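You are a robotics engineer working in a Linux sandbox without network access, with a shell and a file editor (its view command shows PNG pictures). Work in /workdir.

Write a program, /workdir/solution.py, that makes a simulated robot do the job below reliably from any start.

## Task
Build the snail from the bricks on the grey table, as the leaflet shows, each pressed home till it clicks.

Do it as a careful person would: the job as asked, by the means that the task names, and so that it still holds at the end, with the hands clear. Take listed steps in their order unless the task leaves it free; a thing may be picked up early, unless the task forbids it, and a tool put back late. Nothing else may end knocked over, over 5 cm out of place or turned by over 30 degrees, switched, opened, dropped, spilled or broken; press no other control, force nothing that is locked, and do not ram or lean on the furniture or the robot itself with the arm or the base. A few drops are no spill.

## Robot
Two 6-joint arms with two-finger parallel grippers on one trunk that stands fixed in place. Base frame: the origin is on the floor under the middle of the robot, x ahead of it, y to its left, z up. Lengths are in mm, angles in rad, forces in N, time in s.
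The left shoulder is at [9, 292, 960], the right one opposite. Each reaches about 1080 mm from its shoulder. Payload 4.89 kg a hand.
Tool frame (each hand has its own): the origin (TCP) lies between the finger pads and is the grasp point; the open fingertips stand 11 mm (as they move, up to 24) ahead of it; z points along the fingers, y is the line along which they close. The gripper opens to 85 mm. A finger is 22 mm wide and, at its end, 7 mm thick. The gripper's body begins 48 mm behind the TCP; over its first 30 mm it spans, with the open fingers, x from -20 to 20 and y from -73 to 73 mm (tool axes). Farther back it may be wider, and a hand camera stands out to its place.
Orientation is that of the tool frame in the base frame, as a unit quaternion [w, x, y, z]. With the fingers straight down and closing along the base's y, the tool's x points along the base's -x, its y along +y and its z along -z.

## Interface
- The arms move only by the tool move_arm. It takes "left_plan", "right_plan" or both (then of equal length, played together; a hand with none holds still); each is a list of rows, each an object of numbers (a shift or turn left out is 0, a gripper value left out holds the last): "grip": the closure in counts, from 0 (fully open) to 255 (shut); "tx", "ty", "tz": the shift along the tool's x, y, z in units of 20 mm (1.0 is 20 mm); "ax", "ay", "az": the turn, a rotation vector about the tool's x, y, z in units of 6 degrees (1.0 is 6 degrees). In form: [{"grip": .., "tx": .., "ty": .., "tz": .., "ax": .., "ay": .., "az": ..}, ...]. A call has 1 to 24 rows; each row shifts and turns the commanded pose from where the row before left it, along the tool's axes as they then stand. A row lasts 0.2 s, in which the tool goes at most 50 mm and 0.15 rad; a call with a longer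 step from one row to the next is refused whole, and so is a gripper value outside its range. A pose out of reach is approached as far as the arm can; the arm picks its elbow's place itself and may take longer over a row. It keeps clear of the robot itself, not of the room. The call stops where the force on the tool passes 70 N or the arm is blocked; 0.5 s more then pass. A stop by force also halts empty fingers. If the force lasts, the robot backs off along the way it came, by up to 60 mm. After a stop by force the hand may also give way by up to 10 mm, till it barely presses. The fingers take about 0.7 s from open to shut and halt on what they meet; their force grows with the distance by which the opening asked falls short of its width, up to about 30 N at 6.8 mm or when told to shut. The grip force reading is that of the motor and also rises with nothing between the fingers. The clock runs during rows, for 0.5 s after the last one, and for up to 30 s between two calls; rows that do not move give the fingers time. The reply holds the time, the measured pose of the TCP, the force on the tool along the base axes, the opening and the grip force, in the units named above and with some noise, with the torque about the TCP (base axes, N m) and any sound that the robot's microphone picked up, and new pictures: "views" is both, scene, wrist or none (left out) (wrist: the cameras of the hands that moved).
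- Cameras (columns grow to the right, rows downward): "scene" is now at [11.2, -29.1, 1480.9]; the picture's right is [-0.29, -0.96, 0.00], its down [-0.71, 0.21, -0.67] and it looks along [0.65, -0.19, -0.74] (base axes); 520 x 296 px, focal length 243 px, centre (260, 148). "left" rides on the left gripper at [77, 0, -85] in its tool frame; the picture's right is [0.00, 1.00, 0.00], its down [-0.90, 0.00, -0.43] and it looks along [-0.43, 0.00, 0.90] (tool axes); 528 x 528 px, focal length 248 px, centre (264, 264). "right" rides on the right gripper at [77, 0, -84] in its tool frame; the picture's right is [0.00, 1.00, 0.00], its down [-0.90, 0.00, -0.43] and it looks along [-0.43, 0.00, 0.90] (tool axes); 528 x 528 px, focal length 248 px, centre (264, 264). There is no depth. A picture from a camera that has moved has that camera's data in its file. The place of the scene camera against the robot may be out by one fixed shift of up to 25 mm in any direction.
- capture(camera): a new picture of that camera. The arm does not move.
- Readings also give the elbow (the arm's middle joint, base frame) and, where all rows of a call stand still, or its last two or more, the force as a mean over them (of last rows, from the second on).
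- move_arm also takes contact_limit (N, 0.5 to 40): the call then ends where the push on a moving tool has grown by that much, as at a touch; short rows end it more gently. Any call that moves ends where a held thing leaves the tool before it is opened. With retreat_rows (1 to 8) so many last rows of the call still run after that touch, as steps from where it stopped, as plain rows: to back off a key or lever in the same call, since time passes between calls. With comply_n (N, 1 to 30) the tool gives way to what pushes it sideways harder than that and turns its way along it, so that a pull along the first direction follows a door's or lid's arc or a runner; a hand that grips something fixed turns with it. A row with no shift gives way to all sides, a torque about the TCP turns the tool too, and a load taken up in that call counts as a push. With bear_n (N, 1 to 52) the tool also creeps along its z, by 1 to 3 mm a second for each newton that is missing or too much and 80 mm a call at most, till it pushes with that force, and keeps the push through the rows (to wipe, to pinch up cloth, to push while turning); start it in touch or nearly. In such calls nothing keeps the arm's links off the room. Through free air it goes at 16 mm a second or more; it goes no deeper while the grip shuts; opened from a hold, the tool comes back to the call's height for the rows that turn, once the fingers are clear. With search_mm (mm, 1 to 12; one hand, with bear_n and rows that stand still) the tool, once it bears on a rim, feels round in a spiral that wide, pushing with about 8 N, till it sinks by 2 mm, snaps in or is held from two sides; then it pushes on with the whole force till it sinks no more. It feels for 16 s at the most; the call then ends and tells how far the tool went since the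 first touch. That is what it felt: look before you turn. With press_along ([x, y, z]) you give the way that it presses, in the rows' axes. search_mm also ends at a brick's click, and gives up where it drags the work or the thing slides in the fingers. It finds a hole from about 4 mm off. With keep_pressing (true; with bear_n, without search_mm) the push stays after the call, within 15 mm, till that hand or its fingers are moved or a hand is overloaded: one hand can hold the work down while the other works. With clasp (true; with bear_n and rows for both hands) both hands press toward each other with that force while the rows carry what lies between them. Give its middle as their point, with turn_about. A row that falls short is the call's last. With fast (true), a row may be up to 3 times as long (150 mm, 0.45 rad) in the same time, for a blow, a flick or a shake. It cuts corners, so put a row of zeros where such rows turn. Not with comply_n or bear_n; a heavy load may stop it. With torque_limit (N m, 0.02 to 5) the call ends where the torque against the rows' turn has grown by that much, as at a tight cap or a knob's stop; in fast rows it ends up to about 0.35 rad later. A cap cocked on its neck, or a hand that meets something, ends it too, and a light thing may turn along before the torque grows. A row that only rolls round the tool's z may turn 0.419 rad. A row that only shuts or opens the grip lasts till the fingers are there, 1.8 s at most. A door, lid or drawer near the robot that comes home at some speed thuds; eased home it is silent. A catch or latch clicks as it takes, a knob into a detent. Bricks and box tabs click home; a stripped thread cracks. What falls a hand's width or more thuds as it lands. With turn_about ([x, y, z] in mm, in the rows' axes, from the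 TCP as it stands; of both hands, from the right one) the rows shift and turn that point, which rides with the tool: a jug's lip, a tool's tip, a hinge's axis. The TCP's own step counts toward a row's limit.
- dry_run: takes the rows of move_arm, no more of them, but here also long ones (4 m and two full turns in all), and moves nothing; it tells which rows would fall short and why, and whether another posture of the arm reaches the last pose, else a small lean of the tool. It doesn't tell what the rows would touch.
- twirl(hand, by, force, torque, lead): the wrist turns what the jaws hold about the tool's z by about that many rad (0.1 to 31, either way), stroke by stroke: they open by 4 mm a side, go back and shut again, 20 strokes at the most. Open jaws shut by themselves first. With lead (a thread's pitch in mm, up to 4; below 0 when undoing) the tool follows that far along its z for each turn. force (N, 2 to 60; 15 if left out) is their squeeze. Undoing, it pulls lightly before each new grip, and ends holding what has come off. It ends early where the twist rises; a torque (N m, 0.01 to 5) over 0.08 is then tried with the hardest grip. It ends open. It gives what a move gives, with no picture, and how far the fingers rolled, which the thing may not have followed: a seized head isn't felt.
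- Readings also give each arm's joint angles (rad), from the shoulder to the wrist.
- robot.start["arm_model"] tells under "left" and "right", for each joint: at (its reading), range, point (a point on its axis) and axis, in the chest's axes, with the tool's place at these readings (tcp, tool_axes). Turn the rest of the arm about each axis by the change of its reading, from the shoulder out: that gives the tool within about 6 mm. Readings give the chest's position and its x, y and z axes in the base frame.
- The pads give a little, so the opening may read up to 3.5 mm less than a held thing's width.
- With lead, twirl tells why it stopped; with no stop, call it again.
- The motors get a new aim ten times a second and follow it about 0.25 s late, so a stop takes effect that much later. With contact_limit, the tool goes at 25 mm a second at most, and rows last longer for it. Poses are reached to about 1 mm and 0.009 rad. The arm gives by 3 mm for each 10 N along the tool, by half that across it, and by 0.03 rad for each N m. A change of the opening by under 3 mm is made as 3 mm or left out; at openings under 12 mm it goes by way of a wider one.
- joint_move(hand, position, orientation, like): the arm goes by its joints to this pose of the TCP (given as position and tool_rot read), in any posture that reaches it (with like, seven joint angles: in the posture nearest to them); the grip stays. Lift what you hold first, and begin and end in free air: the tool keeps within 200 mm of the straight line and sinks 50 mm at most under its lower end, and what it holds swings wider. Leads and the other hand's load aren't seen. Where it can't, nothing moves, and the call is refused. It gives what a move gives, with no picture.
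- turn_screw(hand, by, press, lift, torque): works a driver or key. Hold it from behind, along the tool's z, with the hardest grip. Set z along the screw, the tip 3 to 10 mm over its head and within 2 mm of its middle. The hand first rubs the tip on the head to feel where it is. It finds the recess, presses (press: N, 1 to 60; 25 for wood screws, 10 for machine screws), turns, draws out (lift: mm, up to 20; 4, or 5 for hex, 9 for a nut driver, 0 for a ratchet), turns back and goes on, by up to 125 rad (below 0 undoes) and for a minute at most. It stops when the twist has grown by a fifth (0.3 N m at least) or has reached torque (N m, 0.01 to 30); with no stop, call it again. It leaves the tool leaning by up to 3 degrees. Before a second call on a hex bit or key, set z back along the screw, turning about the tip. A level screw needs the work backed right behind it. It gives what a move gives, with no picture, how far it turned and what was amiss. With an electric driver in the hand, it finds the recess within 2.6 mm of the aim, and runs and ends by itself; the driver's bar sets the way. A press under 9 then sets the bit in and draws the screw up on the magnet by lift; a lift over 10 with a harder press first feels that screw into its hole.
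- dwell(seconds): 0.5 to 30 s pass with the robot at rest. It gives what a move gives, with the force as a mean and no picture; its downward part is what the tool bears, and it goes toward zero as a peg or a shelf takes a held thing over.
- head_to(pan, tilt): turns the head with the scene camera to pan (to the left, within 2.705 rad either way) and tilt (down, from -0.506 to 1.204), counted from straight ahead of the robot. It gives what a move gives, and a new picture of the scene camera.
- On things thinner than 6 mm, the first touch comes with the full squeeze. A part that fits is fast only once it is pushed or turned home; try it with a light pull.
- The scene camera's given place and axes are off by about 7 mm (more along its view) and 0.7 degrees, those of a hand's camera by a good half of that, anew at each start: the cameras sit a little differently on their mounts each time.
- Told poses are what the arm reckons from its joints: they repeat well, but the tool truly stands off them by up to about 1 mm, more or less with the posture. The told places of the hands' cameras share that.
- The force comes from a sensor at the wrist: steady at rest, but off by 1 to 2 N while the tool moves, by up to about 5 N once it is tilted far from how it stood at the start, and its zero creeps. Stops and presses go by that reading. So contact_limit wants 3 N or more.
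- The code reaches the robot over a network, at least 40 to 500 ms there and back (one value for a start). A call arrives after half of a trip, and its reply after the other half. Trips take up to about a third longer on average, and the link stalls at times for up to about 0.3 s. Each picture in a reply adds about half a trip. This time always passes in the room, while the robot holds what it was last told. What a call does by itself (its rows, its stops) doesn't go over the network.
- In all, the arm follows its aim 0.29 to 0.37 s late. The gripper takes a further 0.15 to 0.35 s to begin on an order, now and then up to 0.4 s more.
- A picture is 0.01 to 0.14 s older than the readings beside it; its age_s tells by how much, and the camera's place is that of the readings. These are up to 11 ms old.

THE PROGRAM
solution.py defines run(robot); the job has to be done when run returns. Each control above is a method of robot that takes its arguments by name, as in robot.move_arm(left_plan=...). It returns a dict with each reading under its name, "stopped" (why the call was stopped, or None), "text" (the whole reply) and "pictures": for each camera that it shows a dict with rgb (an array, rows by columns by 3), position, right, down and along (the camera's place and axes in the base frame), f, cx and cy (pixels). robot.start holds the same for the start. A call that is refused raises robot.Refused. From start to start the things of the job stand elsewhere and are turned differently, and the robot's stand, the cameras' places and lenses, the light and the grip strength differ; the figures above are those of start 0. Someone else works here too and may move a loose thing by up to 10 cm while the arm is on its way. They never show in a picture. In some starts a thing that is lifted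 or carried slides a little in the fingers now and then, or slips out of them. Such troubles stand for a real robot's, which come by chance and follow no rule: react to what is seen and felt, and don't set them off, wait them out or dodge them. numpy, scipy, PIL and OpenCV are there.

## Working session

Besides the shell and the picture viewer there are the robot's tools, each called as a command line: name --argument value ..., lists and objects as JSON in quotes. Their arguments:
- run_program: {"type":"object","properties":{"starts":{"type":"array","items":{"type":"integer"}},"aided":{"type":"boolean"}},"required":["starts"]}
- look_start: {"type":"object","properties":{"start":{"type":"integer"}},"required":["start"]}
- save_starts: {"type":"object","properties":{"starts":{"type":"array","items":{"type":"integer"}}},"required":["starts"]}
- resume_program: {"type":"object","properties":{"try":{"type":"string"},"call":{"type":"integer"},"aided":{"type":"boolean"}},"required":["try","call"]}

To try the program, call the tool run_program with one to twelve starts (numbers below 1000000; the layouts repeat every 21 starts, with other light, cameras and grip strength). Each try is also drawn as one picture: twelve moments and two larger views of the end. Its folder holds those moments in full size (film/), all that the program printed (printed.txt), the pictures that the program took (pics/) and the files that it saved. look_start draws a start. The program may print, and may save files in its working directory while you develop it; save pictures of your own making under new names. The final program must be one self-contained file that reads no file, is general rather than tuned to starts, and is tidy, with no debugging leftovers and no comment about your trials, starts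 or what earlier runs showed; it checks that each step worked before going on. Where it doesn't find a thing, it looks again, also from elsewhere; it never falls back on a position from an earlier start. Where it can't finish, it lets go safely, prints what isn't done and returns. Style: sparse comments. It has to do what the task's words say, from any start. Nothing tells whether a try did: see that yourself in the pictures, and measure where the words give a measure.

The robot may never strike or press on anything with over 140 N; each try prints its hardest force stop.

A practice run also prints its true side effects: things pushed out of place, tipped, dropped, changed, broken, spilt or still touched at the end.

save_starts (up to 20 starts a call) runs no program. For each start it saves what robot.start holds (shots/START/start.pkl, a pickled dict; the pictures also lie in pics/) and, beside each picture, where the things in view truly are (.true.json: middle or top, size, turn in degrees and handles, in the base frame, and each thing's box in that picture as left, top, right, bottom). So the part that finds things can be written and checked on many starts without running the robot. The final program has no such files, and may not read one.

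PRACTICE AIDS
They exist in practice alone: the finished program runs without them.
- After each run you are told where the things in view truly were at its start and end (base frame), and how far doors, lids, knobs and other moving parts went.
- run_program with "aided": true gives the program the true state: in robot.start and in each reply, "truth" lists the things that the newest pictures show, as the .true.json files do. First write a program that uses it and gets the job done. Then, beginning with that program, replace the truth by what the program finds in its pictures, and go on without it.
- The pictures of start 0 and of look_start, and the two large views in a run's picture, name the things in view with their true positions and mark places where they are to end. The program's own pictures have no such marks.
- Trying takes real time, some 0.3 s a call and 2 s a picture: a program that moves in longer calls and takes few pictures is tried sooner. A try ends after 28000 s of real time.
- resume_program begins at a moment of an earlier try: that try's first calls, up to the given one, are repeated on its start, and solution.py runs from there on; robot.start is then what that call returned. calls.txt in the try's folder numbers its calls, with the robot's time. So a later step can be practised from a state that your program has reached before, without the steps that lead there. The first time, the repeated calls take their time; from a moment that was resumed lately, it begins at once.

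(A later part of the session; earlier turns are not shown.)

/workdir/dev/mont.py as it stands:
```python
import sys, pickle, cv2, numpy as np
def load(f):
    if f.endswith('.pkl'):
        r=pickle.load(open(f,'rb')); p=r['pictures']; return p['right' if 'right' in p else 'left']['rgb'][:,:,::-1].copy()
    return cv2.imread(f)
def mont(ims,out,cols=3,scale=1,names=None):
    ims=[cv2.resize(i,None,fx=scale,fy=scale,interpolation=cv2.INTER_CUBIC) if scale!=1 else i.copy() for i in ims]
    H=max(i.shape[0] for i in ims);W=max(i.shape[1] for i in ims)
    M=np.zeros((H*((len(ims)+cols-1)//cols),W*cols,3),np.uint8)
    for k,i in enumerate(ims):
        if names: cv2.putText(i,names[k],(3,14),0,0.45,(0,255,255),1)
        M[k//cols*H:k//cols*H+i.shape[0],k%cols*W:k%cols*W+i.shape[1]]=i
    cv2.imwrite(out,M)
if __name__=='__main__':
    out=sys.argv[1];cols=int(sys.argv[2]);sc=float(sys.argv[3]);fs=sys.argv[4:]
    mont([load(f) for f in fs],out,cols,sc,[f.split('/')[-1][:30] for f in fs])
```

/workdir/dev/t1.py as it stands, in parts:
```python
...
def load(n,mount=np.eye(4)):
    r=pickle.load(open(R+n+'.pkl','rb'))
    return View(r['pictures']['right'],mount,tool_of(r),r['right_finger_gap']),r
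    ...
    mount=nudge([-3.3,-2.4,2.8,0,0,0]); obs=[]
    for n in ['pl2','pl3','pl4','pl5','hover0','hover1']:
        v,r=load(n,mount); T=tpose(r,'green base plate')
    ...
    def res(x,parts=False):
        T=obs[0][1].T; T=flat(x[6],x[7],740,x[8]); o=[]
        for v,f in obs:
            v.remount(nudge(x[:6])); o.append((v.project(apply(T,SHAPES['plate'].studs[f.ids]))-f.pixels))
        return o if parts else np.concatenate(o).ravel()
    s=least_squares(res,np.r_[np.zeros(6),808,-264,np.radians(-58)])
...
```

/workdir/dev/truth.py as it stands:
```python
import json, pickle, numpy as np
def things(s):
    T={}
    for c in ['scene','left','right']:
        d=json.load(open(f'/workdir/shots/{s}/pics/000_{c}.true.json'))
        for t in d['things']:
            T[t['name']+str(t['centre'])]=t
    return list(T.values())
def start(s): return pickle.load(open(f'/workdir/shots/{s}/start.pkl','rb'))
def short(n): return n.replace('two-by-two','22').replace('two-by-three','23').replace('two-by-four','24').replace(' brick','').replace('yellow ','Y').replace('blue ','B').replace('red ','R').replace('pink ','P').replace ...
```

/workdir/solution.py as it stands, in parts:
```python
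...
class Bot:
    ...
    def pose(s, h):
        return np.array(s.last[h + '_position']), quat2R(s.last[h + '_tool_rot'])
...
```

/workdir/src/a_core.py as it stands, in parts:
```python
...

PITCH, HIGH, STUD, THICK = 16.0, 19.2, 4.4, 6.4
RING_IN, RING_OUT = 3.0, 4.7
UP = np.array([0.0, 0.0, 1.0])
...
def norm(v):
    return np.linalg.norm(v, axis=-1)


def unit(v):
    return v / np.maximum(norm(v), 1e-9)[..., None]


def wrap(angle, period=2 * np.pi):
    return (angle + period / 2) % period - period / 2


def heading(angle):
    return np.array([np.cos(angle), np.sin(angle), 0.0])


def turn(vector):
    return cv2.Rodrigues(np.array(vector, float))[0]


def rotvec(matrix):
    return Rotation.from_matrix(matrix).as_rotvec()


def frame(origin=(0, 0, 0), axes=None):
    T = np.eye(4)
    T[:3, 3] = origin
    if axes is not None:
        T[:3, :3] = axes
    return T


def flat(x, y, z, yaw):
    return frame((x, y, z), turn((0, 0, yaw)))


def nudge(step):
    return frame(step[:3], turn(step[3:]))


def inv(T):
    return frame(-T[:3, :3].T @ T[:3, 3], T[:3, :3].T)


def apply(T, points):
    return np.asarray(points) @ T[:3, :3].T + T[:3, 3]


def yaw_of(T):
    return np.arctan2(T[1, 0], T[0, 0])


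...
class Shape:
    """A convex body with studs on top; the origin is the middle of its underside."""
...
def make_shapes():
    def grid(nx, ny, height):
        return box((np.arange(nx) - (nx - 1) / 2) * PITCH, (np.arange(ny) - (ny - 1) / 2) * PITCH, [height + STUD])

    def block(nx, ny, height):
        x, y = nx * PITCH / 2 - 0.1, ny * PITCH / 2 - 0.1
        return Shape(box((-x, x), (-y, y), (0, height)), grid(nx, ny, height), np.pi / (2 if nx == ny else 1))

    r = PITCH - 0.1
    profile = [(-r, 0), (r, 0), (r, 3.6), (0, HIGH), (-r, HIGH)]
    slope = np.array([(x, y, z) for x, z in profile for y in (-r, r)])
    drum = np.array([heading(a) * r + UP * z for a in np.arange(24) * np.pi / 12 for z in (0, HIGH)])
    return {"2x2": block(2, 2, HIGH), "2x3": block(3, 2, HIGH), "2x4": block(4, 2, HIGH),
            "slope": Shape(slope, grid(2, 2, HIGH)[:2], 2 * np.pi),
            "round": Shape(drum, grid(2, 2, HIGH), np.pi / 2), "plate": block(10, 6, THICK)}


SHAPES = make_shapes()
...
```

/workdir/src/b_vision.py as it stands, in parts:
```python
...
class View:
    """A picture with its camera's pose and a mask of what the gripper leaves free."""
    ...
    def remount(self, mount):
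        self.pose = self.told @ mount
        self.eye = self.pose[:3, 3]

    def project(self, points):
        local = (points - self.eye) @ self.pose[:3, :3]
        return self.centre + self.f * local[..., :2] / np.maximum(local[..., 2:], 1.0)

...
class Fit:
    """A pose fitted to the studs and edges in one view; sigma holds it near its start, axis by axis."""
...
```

View /workdir/pics/m1.png

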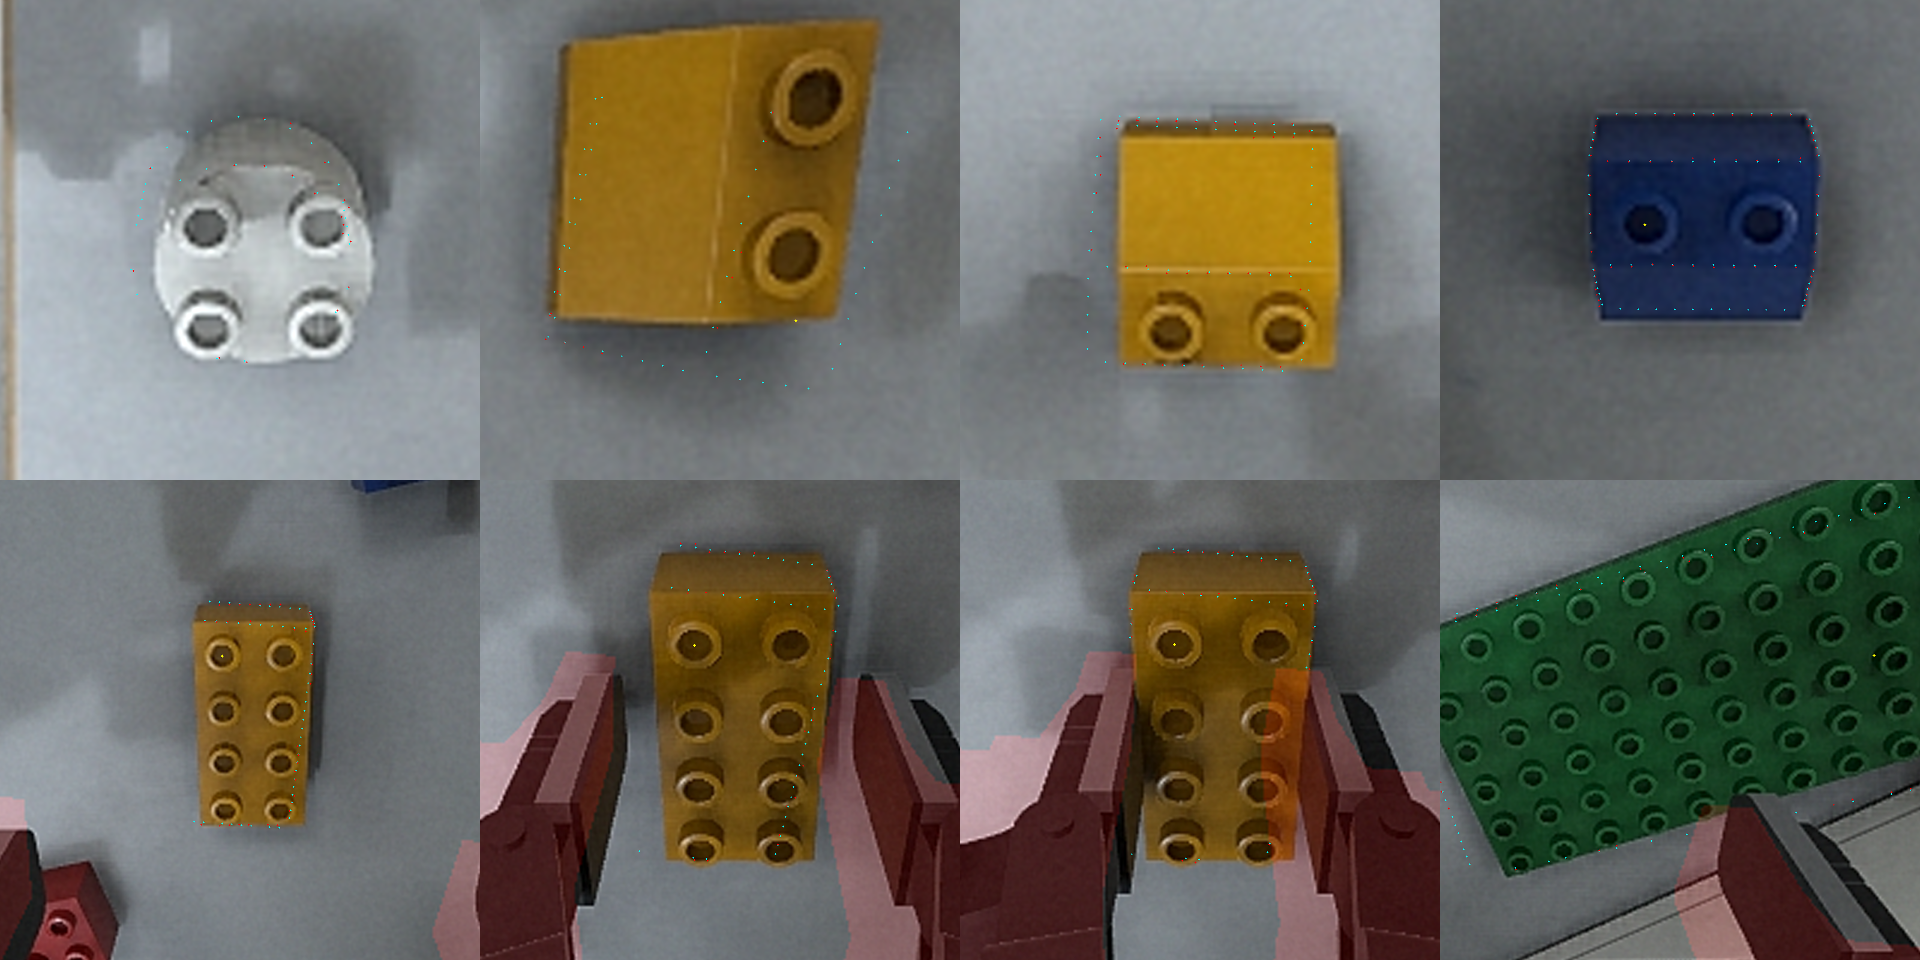

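```bash
cd /workdir; python3 - <<'EOF'
import pickle
for n in ['pl0','pl1','pl2','pl3','pl4','pl5','b_white_round_brick','b_yellow_two-by-two_sloped_brick','hover0','hover1','touch','after']:
    r=pickle.load(open(f'runs/004_start0/{n}.pkl','rb'))
    print(n,r['time_s'],[(t['centre'],t['yaw']) for t in r['truth'] if 'plate' in t['name']])
EOF
```

```text
pl0 7.1 [([784.0, -331.0, 745.0], -58.0)]
pl1 9.3 [([784.0, -331.0, 745.0], -58.0)]
pl2 11.4 [([808.0, -264.0, 745.0], -58.0)]
pl3 17.5 [([808.0, -264.0, 745.0], -58.0)]
pl4 20.3 [([808.0, -264.0, 745.0], -58.0)]
pl5 26.2 [([808.0, -264.0, 745.0], -58.0)]
b_white_round_brick 30.5 [([808.0, -264.0, 745.0], -58.0)]
b_yellow_two-by-two_sloped_brick 34.5 [([808.0, -264.0, 745.0], -58.0)]
hover0 62.6 [([806.0, -269.0, 745.0], -56.0)]
hover1 64.6 [([806.0, -269.0, 745.0], -56.0)]
touch 68.1 [([806.0, -269.0, 745.0], -56.0)]
after 78.4 [([811.0, -265.0, 745.0], -51.0)]
```

```bash
cd /workdir; sed -i "s/for n in \['pl2','pl3','pl4','pl5','hover0','hover1'\]/for n in ['pl2','pl3','pl4','pl5']/" dev/t1.py; python3 dev/t1.py
```

```text
pl2 48 48 0.84 [ 806.152 -261.435  740.124]
pl3 58 58 0.99 [ 805.043 -263.863  740.351]
pl4 54 54 0.95 [ 805.823 -265.595  740.15 ]
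pl5 45 45 0.99 [ 808.464 -261.454  739.781]
[  -7.711    1.07     4.227    0.003    0.043   -0.103  799.934 -261.587   -0.901] -51.60678057607191 [array([0.084, 0.061]), array([-0.013, -0.137]), array([-0.035,  0.083]), array([-0.058, -0.017])] 0.1176479545484653
b_white_round_brick round 0 4 0.37 [-0.533  0.06  -0.   ] 139.37 | free [-4.643  0.317  5.645] [ 0.214 -0.063 -0.001] 0.013
b_white_round_brick slope 1 2 0.2 [-0.958 -0.779  0.   ] -132.26 | free [-2.94  -1.557  1.172] [-0.055 -0.128 -0.019] 0.014
b_yellow_two-by-two_sloped_brick slope 0 2 0.47 [ 0.364  0.886 -0.   ] -124.53 | free [ 1.243  1.637 -2.178] [0.047 0.005 0.038] 0.014
b_blue_two-by-two_sloped_brick slope 2 2 0.85 [-3.437  0.448 -0.   ] 86.64 | free [-2.774  0.018  2.877] [-0.02  -0.042  0.105] 0.014
b_yellow_two-by-four_brick 2x4 0 8 0.49 [ 0.936  1.35  -0.   ] -44.01 | free [-0.748 -0.999 -0.559] [-0.152 -0.013  0.054] 0.021
pre 2x4 1 8 0.39 [ 1.305  1.699 -0.   ] -42.94 | free [ 0.14  -0.385 -0.929] [-0.107 -0.011  0.046] 0.021
held0 2x4 1 5 0.75 [ 1.627  2.342 -0.   ] -41.23 | free [ 2.393  2.346 -0.623] [ 0.003 -0.011  0.101] 0.021
pl3 plate 1 58 0.28 [-0.282  0.321 -0.   ] -57.98 | free [-0.233  1.204 -0.651] [ 0.003 -0.016 -0.006] 0.099
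```

View /workdir/pics/m1.png

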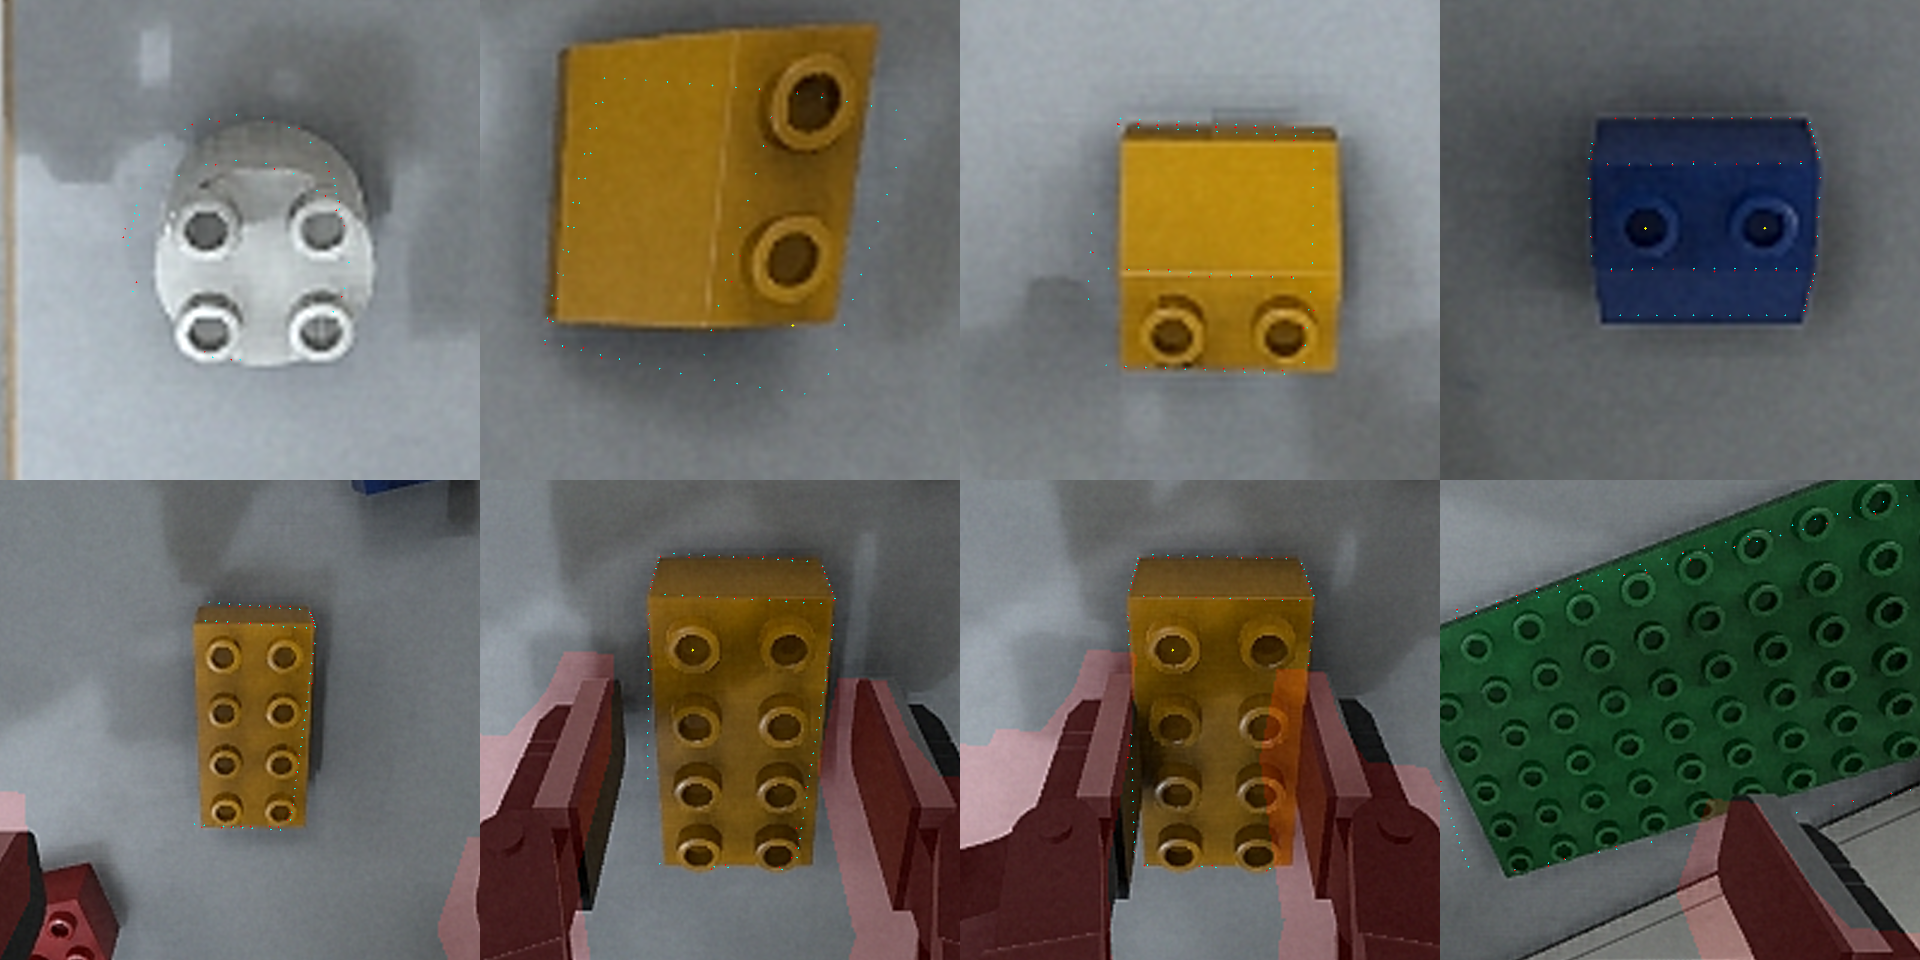

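```bash
cd /workdir; sed -i "s/return o if parts else np.concatenate(o).ravel()/return o if parts else np.r_[np.concatenate(o).ravel()*0.1,x[:3]\/4,x[3:6]\/0.005]/" dev/t1.py; python3 dev/t1.py
```

```text
pl2 48 48 0.84 [ 806.152 -261.435  740.124]
pl3 58 58 0.99 [ 805.043 -263.863  740.351]
pl4 54 54 0.95 [ 805.823 -265.595  740.15 ]
pl5 45 45 0.99 [ 808.464 -261.454  739.781]
[  -3.29    -0.1      3.644    0.      -0.001   -0.     807.471 -263.59    -1.012] -57.96596506397763 [array([0.172, 0.203]), array([-0.07 , -0.185]), array([-0.038,  0.032]), array([-0.361, -0.162])] 0.06727506088125433
b_white_round_brick round 4 4 0.8 [ 0.31  -0.017 -0.   ] 139.82 | free [ 1.029 -0.122 -0.648] [-0.018  0.014  0.002] 0.012
b_white_round_brick slope 2 2 0.72 [-0.422  1.008 -0.   ] -127.86 | free [ 0.423  1.517 -1.782] [ 0.017  0.015 -0.006] 0.013
b_yellow_two-by-two_sloped_brick slope 2 2 0.74 [-0.252  1.032 -0.   ] -128.6 | free [-0.229  0.83   0.072] [ 0.008 -0.007 -0.015] 0.013
b_blue_two-by-two_sloped_brick slope 2 2 0.85 [-0.28   0.019 -0.   ] 80.36 | free [ 0.271 -0.499  3.093] [-0.018 -0.044 -0.006] 0.012
b_yellow_two-by-four_brick 2x4 8 8 0.98 [-0.245  0.646 -0.   ] -45.7 | free [ 0.343  0.456 -0.556] [ 0.012 -0.014  0.006] 0.019
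pre 2x4 8 8 0.95 [-0.468  0.635 -0.   ] -45.76 | free [ 0.132  0.345 -0.501] [ 0.01  -0.013  0.005] 0.02
held0 2x4 5 6 0.98 [-0.407  0.567 -0.   ] -45.79 | free [ 0.186  0.392 -0.513] [ 0.014 -0.015  0.007] 0.019
pl3 plate 59 59 0.99 [-0.43   0.509  0.   ] -57.99 | free [-0.538  0.316  0.461] [0.005 0.001 0.   ] 0.094
```

View /workdir/pics/m1.png

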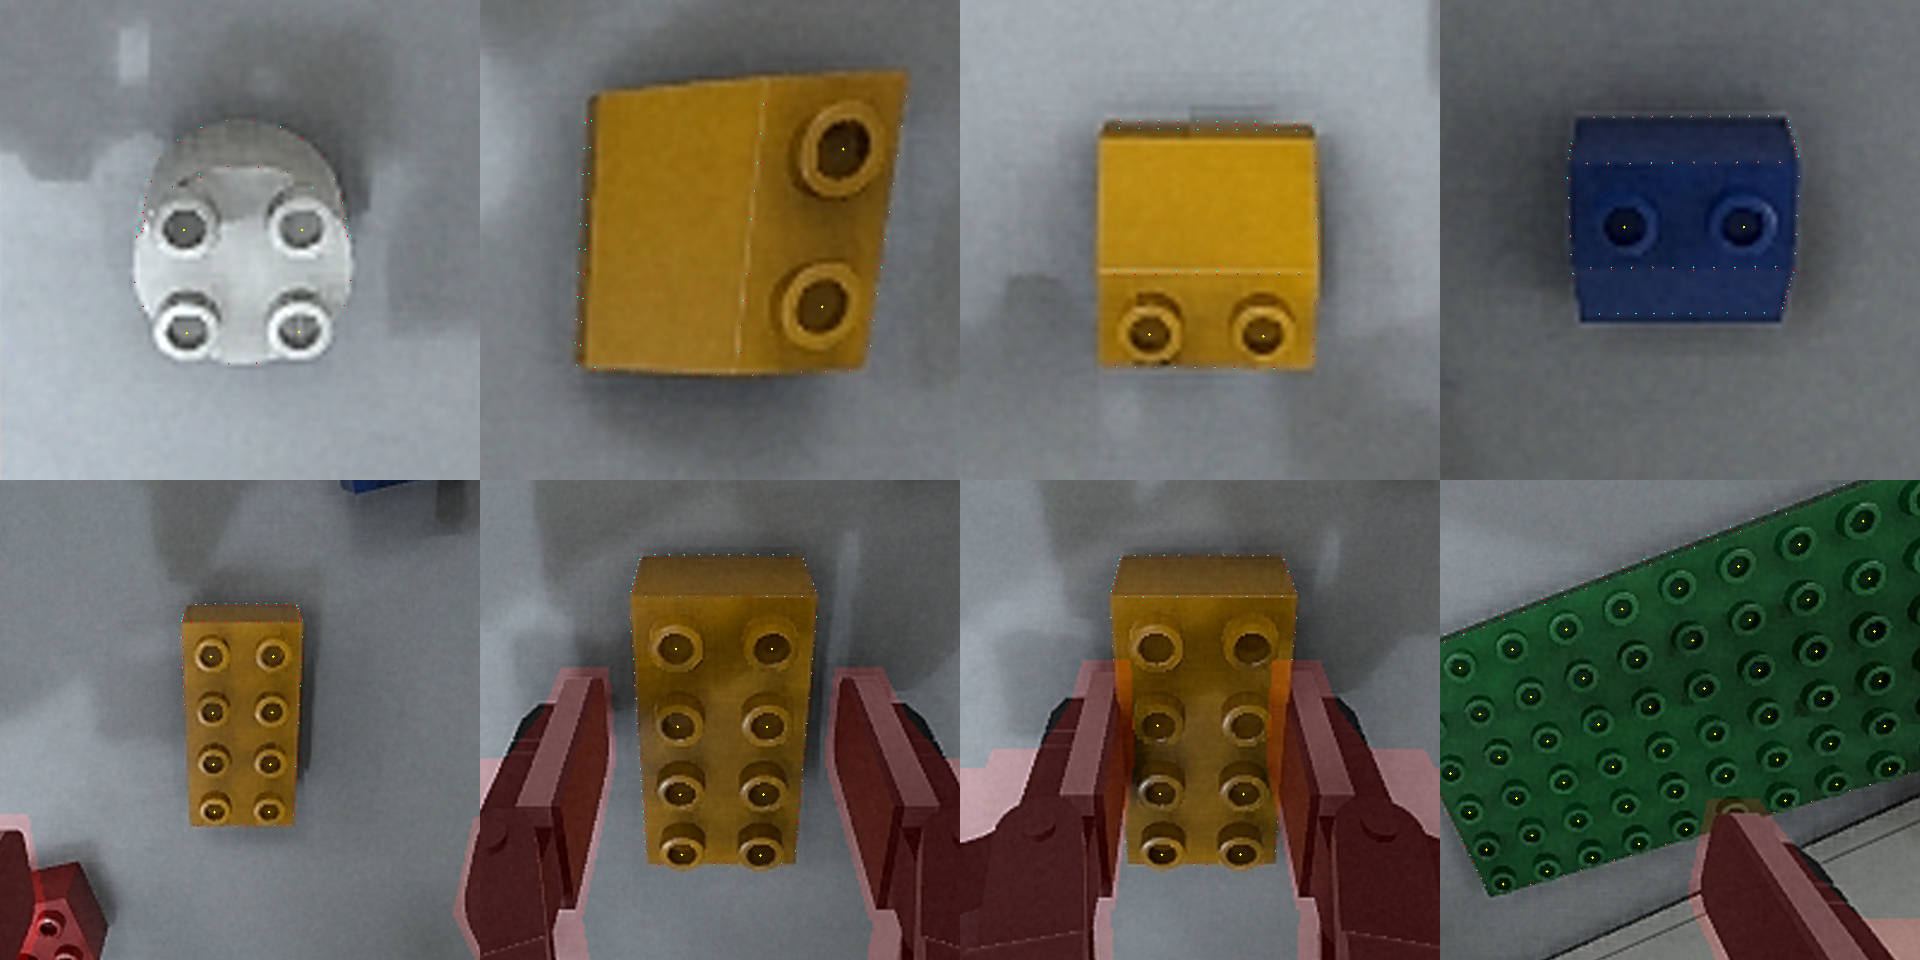

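```bash
cd /workdir; sed -i 's/16.0, 19.2, 4.4, 6.4/16.0, 19.2, 4.2, 6.4/' src/a_core.py; cat > dev/t2.py <<'EOF'
exec(open('/workdir/dev/t1.py').read().split("if __name__")[0])
mount=nudge([-3.29,-0.1,3.644,0,-0.001,0]); r_=15.9
for lip in (5,6,6.5,7,7.5,8,9):
  for top in (0,):
    profile = [(-r_, 0), (r_, 0), (r_, lip), (top, HIGH), (-r_, HIGH)]
    sh=Shape(np.array([(x, y, z) for x, z in profile for y in (-r_, r_)]),SHAPES['slope'].studs,2*np.pi); o=[]
    for n,name in [('b_white_round_brick','yellow two-by-two sloped brick'),('b_yellow_two-by-two_sloped_brick','yellow two-by-two sloped brick'),('b_blue_two-by-two_sloped_brick','blue two-by-two sloped brick')]:
        v,r=load(n,mount)
        T=min((flat(*t['centre'][:2],740,np.radians(t['yaw'])) for t in r['truth'] if t['name']==name),key=lambda T:norm(T[:2,3]-v.tool[:2,3]))
        f=Fit(v,sh,T,np.array([5,5,.5,1e-5,1e-5,.1])); p=f.dbg[0]; m=(abs(p[:,2]-lip)<0.01)&(p[:,0]>15.8)
        o+=[f.edge_share.round(2),np.median(f.dbg[4][m]).round(2)]
    print(lip,top,np.array(o))
EOF
python3 dev/t2.py
cat > src/c_arm.py <<'EOF'
# ---------------------------------------------------------------- the arm

FINGERS_DOWN = np.diag([-1.0, 1.0, -1.0])


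def tool_pose(position, yaw, pitch=0.0, roll=0.0):
    """Fingers down with the camera looking toward yaw; pitch swings the fingertips that way."""
    return frame(position, turn((0, 0, yaw)) @ turn((0, -pitch, 0)) @ turn((roll, 0, 0)) @ FINGERS_DOWN)


def raised(T, height):
    return frame(UP * height) @ T


class Arm:
    """One arm: its kinematics, and moves to poses in the base frame."""

    def __init__(self, robot, hand):
        self.robot, self.hand = robot, hand
        self.read(robot.start)
        self.aim = self.pose
        model = robot.start["arm_model"][hand]
        point, axis = np.array(model["point"]), unit(np.array(model["axis"]))
        self.base = point[0] + robot.start["chest position"]
        self.upper, self.fore = (norm(np.cross(point[j] - point[i], axis[1])) for i, j in ((1, 3), (3, 4)))
        self.offset, self.elbow_offset, self.fore_offset = ((point[i] - point[0]) @ axis[1] for i in (5, 3, 4))
        self.link = abs((point[6] - point[5]) @ axis[5])
        self.length = abs((model["tcp"] - point[5]) @ axis[6])
        self.spin_range = min(np.abs(model["range"][6]))

    def read(self, reply):
        self.reply = reply
        w, x, y, z = reply[self.hand + "_tool_rot"]
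        self.pose = frame(reply[self.hand + "_position"], Rotation.from_quat([x, y, z, w]).as_matrix())
        self.gap = reply[self.hand + "_finger_gap"]
        self.force = np.array(reply.get(self.hand + "_mean force", reply[self.hand + "_wrist_force"]))

    def posture(self, T):
        """Wrist, forearm and elbow points, the reach to spare and the last joint's angle."""
        centre = T[:3, 3] - T[:3, 2] * self.length
        out = centre - self.base
        angle = np.arctan2(out[1], out[0]) - np.arcsin(np.clip(self.offset / norm(out[:2]), -1, 1))
        ahead, left = heading(angle), heading(angle + np.pi / 2)
        link = unit(np.cross(T[:3, 2], left))
        joint = centre - link * self.link
        r, z = (joint - self.base) @ ahead, joint[2] - self.base[2]
        span = np.hypot(r, z)
        bend = np.arccos(np.clip((span ** 2 + self.upper ** 2 - self.fore ** 2) / (2 * span * self.upper), -1, 1))
        lift = np.arctan2(z, r) + bend
        elbow = self.base + self.upper * (ahead * np.cos(lift) + UP * np.sin(lift)) + left * self.fore_offset
        spin = np.arctan2(link @ T[:3, 1], -link @ T[:3, 0])
        chain = np.array([centre, joint, joint + left * (self.fore_offset - self.offset), elbow])
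        return chain, min(self.upper + self.fore - span, span - 230), spin

    def between(self, A, B, step=45.0, angle=0.14):
        """Poses along the straight line from A to B, turning the way that the last joint allows."""
        spin = self.posture(A)[2], self.posture(B)[2]
        swing = unit(np.cross(A[:3, 2], B[:3, 2])) * np.arccos(np.clip(A[:3, 2] @ B[:3, 2], -1, 1))
        roll = rotvec((turn(swing) @ A[:3, :3]).T @ B[:3, :3])[2]
        roll = spin[1] - spin[0] + wrap(roll - spin[1] + spin[0])
        count = int(max(norm(B[:3, 3] - A[:3, 3]) / step, np.hypot(norm(swing), roll) / angle)) + 1
        return [frame(A[:3, 3] + (B[:3, 3] - A[:3, 3]) * s, turn(swing * s) @ A[:3, :3] @ turn(UP * roll * s))
                for s in np.arange(1, count + 1) / count]

    def call(self, rows, **options):
        self.read(self.robot.move_arm(**{self.hand + "_plan": rows}, **options))
        return self.reply["stopped"]

    def follow(self, poses, gap=None, look=False, **options):
        """Plays the poses as rows; returns why it was stopped, if it was."""
        rows, before = [], self.aim
        for T in poses:
            step = inv(before) @ T
            values = np.r_[step[:3, 3] / 20, np.degrees(rotvec(step[:3, :3])) / 6]
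            rows.append(dict(zip(("tx", "ty", "tz", "ax", "ay", "az"), map(float, values))))
            before = T
        if gap is not None:
            rows[0]["grip"] = int(np.clip(round((85 - gap) * 3), 0, 255))
        if look:
            rows.append({"tx": 0.0})
        stopped = None
        while rows and not stopped:
            views = {"views": "wrist"} if look and len(rows) <= 24 else {}
            stopped = self.call(rows[:24], **views, **options)
            rows = rows[24:]
        self.aim = self.pose if stopped else before
        return stopped

    def go(self, T, step=45.0, **options):
        return self.follow(self.between(self.aim, T, step), **options)

    def grip(self, gap, look=False):
        return self.follow([self.aim], gap=gap, look=look)


EOF
python3 - <<'EOF'
import sys; sys.path.insert(0,'/workdir/dev')
exec(''.join(open(f'/workdir/src/{n}.py').read() for n in('a_core','b_vision','c_arm')))
from truth import *
np.set_printoptions(precision=3,suppress=True,linewidth=160)
class R: pass
for s in (5,15):
  r=R(); r.start=start(s)
  for h in('left','right'):
    a=Arm(r,h); print(h,a.base,a.upper,a.fore,a.offset,a.elbow_offset,a.fore_offset,a.link,a.length)
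    c,sp,spin=a.posture(a.pose); print(c-[0,0,960],sp,spin,r.start[h+'_joint angles'][6]); 
P=a.between(tool_pose([700,-300,800],2.8),tool_pose([700,-400,800],-2.8,0.3),angle=1); print([round(a.posture(T)[2],2) for T in P]); print(P[-1]-tool_pose([700,-400,800],-2.8,0.3))
EOF
```

```text
5 0 [ 0.91 -0.34  0.89 -0.72  0.81  0.93]
6 0 [ 0.87 -0.12  1.   -0.32  1.    0.37]
6.5 0 [ 0.85  0.05  1.   -0.15  1.    0.14]
7 0 [ 0.87  0.11  1.    0.03  1.   -0.1 ]
7.5 0 [ 0.79  0.27  1.    0.21  0.98 -0.34]
8 0 [ 0.74  0.4   1.    0.38  0.98 -0.62]
9 0 [ 0.72  0.65  0.81  0.81  0.81 -1.23]
left [ 59.8 420.  959.9] 424.9790558357849 392.061844194387 -133.96044879917514 -7.00167551604508 -7.019755788516825 99.99093637783423 241.99647487276752
[[470.9   -57.816 291.796]
 [391.067   2.39  291.676]
 [467.5   103.741 291.676]
 [166.966 330.388 401.324]] 224.31585371995243 -0.6461530826990509 0.648
right [  59.8 -420.   959.9] 425.00353528912865 391.94888696114174 134.0246520620857 6.984502429228162 6.987652371695015 100.03568836331456 242.02705031891816
[[ 426.6   -461.9    331.927]
 [ 338.113 -415.24   331.927]
 [ 278.859 -527.611  331.927]
 [ -62.495 -347.613  400.501]] 182.0194296113974 -0.48525378531455254 -0.485
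left [ 60.  419.9 960.1] 425.00290139925767 392.0177669818199 -134.02588489481678 -6.957605936417693 -6.976856589218347 99.99787298526722 242.03938942665278
[[523.    545.2   266.939]
 [437.618 493.147 266.939]
 [371.484 601.626 266.939]
 [ 65.216 414.909 425.099]] 218.55432041341953 0.5474869083853351 -0.548
right [  60.  -420.1  960.1] 425.04211314020034 391.96356255343596 134.00940251280414 6.951140148789012 7.026176264269915 100.06085548108767 242.132454261391
[[ 559.9     29.     355.532]
 [ 473.625  -21.684  355.532]
 [ 537.946 -131.172  355.532]
 [ 201.335 -328.921  390.511]] 155.04266268624167 0.5311559855335898 0.531
[np.float64(-1.91), np.float64(-0.99), np.float64(-0.07), np.float64(0.85), np.float64(1.77), np.float64(2.69)]
[[ 0. -0. -0.  0.]
 [-0.  0. -0.  0.]
 [-0.  0.  0.  0.]
 [ 0.  0.  0.  0.]]
```

```bash
cd /workdir; sed -i 's/(r, 3.6)/(r, 6.8)/' src/a_core.py; cat > dev/e4.py <<'EOF'
import pickle
np.set_printoptions(precision=2,suppress=True,linewidth=160)
def run(robot):
    L = Arm(robot, 'left'); L.go(frame([330, 130, 1250], L.pose[:3, :3]))
    a = Arm(robot, 'right'); st = dict(mount=np.eye(4), k=0); TT = {}
    def upd(r):
        for t in r.get('truth', []): TT[t['name']] = t
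    upd(robot.start)
    def tp(n): t = TT[n]; return flat(*t['centre'][:2], 740, np.radians(t['yaw']))
    def view():
        upd(a.reply); st['k'] += 1; pickle.dump(a.reply, open(f"v{st['k']:02d}.pkl", 'wb'))
        return View(a.reply['pictures']['right'], st['mount'], a.pose, a.gap)
    def say(tag):
        ex = {k: v for k, v in a.reply.items() if not k.startswith(('left', 'right', 'chest', 'head')) and k not in ('text', 'pictures', 'truth', 'stopped', 'time_s', 'stops so far')}
        print(tag, a.pose[:3, 3], 'F', a.force, 'gap', a.gap, str(ex)[:200] if ex and not a.reply['stopped'] else '', str(a.reply['stopped'])[:60] if a.reply['stopped'] else '')
    P = SHAPES['plate']; PN = 'green base plate'
    c = tp(PN)[:3, 3]; y0 = wrap(yaw_of(tp(PN)), np.pi)
    a.go(tool_pose(c + [-20, -40, 100], y0), look=True); view()
    c = tp(PN)[:3, 3]; obs = []
    for d, yaw in (([-20, -40, 100], y0), ([-50, -10, 100], y0), ([-30, -30, 100], y0 + 1.4), ([20, -60, 130], y0 - 0.5)):
        a.go(tool_pose(c + d, yaw), look=True); v = view()
        f = Fit(v, P, tp(PN), np.array([5, 5, 5, .02, .02, .1]), reaches=(6, 3, 1.5, 1)); obs.append((v, f)); print(len(f.ids), f.due, f.T[:3, 3])
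    def res(x):
        o = []
        for v, f in obs:
            v.remount(nudge(x[:6])); o.append(v.project(apply(flat(x[6], x[7], 740, x[8]), P.studs[f.ids])) - f.pixels)
        return np.r_[np.concatenate(o).ravel() * 0.5, x[:3] / 4, x[3:6] / 0.005]
    s = least_squares(res, np.r_[np.zeros(6), c[:2], yaw_of(tp(PN))]); st['mount'] = nudge(s.x[:6]); print('mount', s.x * [1, 1, 1, 1e3, 1e3, 1e3, 1, 1, 57.3], np.std(s.fun) * 2)
    plate = flat(s.x[6], s.x[7], 740, y0 + wrap(s.x[8] - y0, np.pi))
    built = []
    for name, sh, col, lay, offs in (('yellow two-by-four brick', '2x4', -16, 0, [(0, 0), (1, 0), (2, 0), (3, 0), (0, 1), (0, 2), (0, 3), (0, 0)]), ('blue two-by-four brick', '2x4', -16, 1, [(0, 0)]), ('red two-by-two brick', '2x2', -32, 2, [(1.2, 1.0)]), ('yellow two-by-two brick', '2x2', 0, 2, [(-1.5, 0)])):
        S = SHAPES[sh]; T = tp(name); yaw = y0 + wrap(yaw_of(T) - y0, S.symmetry)
        a.go(raised(frame(a.aim[:3, 3] * [1, 1, 0], a.aim[:3, :3]), 850)); a.go(tool_pose(T[:3, 3] + UP * 110, yaw), gap=46); a.go(tool_pose(T[:3, 3] + UP * 60, yaw), look=True); v = view()
        T = tp(name); T = flat(*T[:3, 3], yaw + wrap(yaw_of(T) - yaw, S.symmetry))
        f = Fit(v, S, T, np.array([5, 5, .3, 1e-4, 1e-4, .1])); T = f.T; print(name, f.stud_share, f.edge_share, T[:3, 3], tp(name)[:3, 3])
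        a.go(tool_pose([*T[:2, 3], 740 + 23.3 + 7], yaw_of(T))); a.grip(0); say('grip')
        hold = inv(a.pose) @ T
        a.go(raised(a.aim, 80))
        goal = plate @ frame([col, 0, THICK + lay * HIGH])
        a.go(raised(goal @ inv(hold), 40)); a.go(raised(goal @ inv(hold), 12), look=True); v = view()
        f = Fit(v, S, a.pose @ hold, np.array([3, 1, 3, .005, .1, .01])); h2 = inv(a.pose) @ f.T; print(' hold', f.stud_share, f.edge_share, (inv(hold) @ h2)[:3, 3], rotvec((inv(hold) @ h2)[:3, :3]) * 57.3); hold = h2
        g = Fit(v, P, plate, np.array([5, 5, .5, .003, .003, .1]), blockers=[(S, f.T)] + [(s_, plate @ T_) for s_, T_ in built]); print(' plate', len(g.ids), g.due, g.edge_share, g.T[:3, 3] - plate[:3, 3]); plate = flat(*g.T[:3, 3], yaw_of(g.T))
        goal = plate @ frame([col, 0, THICK + lay * HIGH])
        def rel():
            D = inv(goal) @ a.pose @ hold; return np.r_[D[:3, 3], rotvec(D[:3, :3]) * 57.3]
        for o in offs:
            G = goal @ frame([*o, 0]) @ inv(hold)
            a.go(raised(G, 7)); r0 = rel()
            a.go(raised(G, -1), step=1, contact_limit=4); print('  off', o, r0[:2], '->', rel(), a.force, bool(a.reply['stopped']))
            if o is not offs[-1]: a.go(raised(a.aim, 6))
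        for k in range(18):
            a.follow([raised(a.aim, -1)] * 3); say('   '); print('      ', rel())
            if a.force[2] > 42: break
        a.follow([a.aim], look=True); view()
        a.go(raised(a.pose, 0)); a.grip(44); say('open'); a.go(raised(a.aim, 25), look=True); v = view()
        built.append((S, frame([col, 0, THICK + lay * HIGH])))
        g = Fit(v, P, plate, np.array([5, 5, .5, .003, .003, .1]), blockers=[(s_, plate @ T_) for s_, T_ in built])
        f = Fit(v, S, g.T @ built[-1][1], np.array([3, 3, 3, .1, .1, .1])); D = inv(g.T @ built[-1][1]) @ f.T
        print(' after: plate moved', g.T[:3, 3] - plate[:3, 3], 'brick', D[:3, 3], rotvec(D[:3, :3]) * 57.3, f.stud_share, TT[name]['centre']); plate = flat(*g.T[:2, 3], 740, yaw_of(g.T))
EOF
cat src/a_core.py src/b_vision.py src/c_arm.py dev/e4.py > solution.py
```

```text
(no output)
```

run_program --starts '[4]' --aided true

```text
start 4: the program ran to its end; ended at 213 s after 154 calls; force stops 0; side effects: none; picture: runs/006_start4/film.png
truly, at the start (base frame, mm): green base plate middle [824.0, -325.0, 745.0], turned 142.0 degrees; yellow two-by-two sloped brick middle [580.0, -254.0, 752.0], turned 135.0 degrees; yellow two-by-four brick middle [703.0, -366.0, 752.0], turned -112.0 degrees; yellow two-by-three brick middle [647.0, -222.0, 752.0], turned 7.0 degrees; blue two-by-four brick middle [834.0, -512.0, 752.0], turned 41.0 degrees; yellow two-by-two brick middle [748.0, -433.0, 752.0], turned -87.0 degrees; red two-by-two brick middle [816.0, -447.0, 752.0], turned 130.0 degrees; pink two-by-two brick middle [423.0, -23.0, 752.0], turned -3.0 degrees; yellow two-by-three brick middle [614.0, -82.0, 752.0], turned -124.0 degrees; blue two-by-two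 sloped brick middle [474.0, -62.0, 752.0], turned -96.0 degrees; blue two-by-two sloped brick middle [773.0, -181.0, 752.0], turned -87.0 degrees; white round brick middle [518.0, -147.0, 752.0], turned -24.0 degrees
truly, at the end (base frame, mm): green base plate middle [824.0, -325.0, 745.0], turned 142.0 degrees; yellow two-by-two sloped brick middle [580.0, -254.0, 752.0], turned 135.0 degrees; yellow two-by-four brick middle [811.0, -315.0, 758.0], turned -38.0 degrees; yellow two-by-three brick middle [647.0, -222.0, 752.0], turned 7.0 degrees; blue two-by-four brick middle [811.0, -315.0, 777.0], turned -38.0 degrees; yellow two-by-two brick middle [824.0, -325.0, 796.0], turned -128.0 degrees; red two-by-two brick middle [800.0, -303.0, 801.0], turned 142.0 degrees; pink two-by-two brick middle [423.0, -23.0, 752.0], turned -3.0 degrees; yellow two-by-three brick middle [614.0, -82.0, 752.0], turned -124.0 degrees; blue two-by-two sloped brick middle [474.0, -62.0, 752.0], turned -96.0 degrees; blue two-by-two sloped brick middle [773.0, -181.0, 752.0], turned -87.0 degrees; white round brick middle [518.0, -147.0, 752.0], turned -24.0 degrees; snail leaflet middle [948.0, -201.0, 887.0], turned -46.0 degrees
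0.65  0.18] 1.0 [801.0, -305.0, 801.0]
yellow two-by-two brick 1.0 0.9516129032258065 [ 747.41 -433.78  739.52] [ 748. -433.  740.]
grip [ 747.8 -434.6  770.5] F [ 0.02  0.02 -0.13] gap 31.5  
 hold 1.0 0.7142857142857143 [ 0.67 -1.85 -0.86] [-0.08 -0.42  0.05]
 plate 20 20 0.975609756097561 [-0.08  0.29 -0.04]
  off (-1.5, 0) [-1.11 -0.24] -> [-0.87 -0.06  3.8  -0.34  0.13  0.43] [0.1 0.  0.4] True
    [ 823.8 -324.3  820.4] F [-0.36 -0.1   2.43] gap 31.5  
       [-0.81 -0.04  3.8  -0.3   0.02  0.43]
    [ 823.8 -324.3  820.4] F [-0.93 -0.19  4.68] gap 31.5  
       [-0.81 -0.04  3.8  -0.3   0.02  0.43]
    [ 823.9 -324.2  820.3] F [-1.48 -0.17  6.51] gap 31.5  
       [-0.76  0.18  3.7  -0.16 -0.05  0.43]
    [ 824.  -324.2  820.2] F [-1.66  0.04  8.15] gap 31.5  
       [-0.66  0.19  3.6  -0.26 -0.08  0.32]
    [ 823.9 -324.2  820.1] F [ 0.29 -0.25  9.72] gap 31.5  
       [-0.59  0.11  3.5  -0.3  -0.34  0.43]
    [ 824.2 -324.5  819.8] F [ 0.84 -0.65 11.04] gap 31.5  
       [-0.13  0.14  3.2  -0.15 -0.41  0.43]
    [ 824.5 -324.7  819.4] F [ 0.77 -0.62 11.27] gap 31.5 {'heard': 'click'} 
       [ 0.23  0.17  2.8  -0.15 -0.41  0.43]
    [ 824.5 -324.6  819.4] F [-0.49 -0.36 13.6 ] gap 31.5  
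       [ 0.16  0.24  2.8  -0.15 -0.41  0.43]
    [ 824.5 -324.7  819.4] F [-0.96 -0.53 15.5 ] gap 31.5  
       [ 0.23  0.17  2.8  -0.15 -0.41  0.43]
    [ 824.5 -324.7  819.4] F [-1.54 -0.6  17.5 ] gap 31.5  
       [ 0.23  0.17  2.8  -0.15 -0.41  0.43]
    [ 824.5 -324.7  819.3] F [-2.06 -0.67 19.36] gap 31.5  
       [ 0.23  0.17  2.7  -0.15 -0.41  0.43]
    [ 824.3 -324.6  814.4] F [-0.36 -0.63 13.6 ] gap 31.5 {'heard': 'click'} 
       [-0.14  0.14 -2.2  -0.12 -0.15  0.32]
    [ 824.2 -324.6  814.3] F [ 0.15 -0.55 13.83] gap 31.5  
       [-0.19  0.02 -2.3  -0.23 -0.19  0.43]
    [ 824.2 -324.6  814.3] F [-0.34 -0.57 15.92] gap 31.5  
       [-0.19  0.02 -2.3  -0.23 -0.19  0.43]
    [ 824.2 -324.6  814.2] F [-0.85 -0.59 17.74] gap 31.5  
       [-0.19  0.02 -2.4  -0.23 -0.19  0.43]
    [ 824.2 -324.6  814.1] F [-1.46 -0.65 19.78] gap 31.5  
       [-0.19  0.02 -2.5  -0.23 -0.19  0.43]
    [ 824.2 -324.6  814.1] F [-2.01 -0.66 21.54] gap 31.5  
       [-0.19  0.02 -2.5  -0.23 -0.19  0.43]
    [ 824.3 -324.8  813.8] F [-2.43 -0.71 23.01] gap 31.5  
       [ 0.07 -0.06 -2.8  -0.19 -0.3   0.43]
open [ 824.  -324.8  813.7] F [0.   0.   0.28] gap 44.7  
 after: plate moved [-1.02  0.52 -0.04] brick [ 1.08  0.11 -1.14] [ 0.21 -1.01  0.2 ] 1.0 [824.0, -325.0, 796.0]
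```

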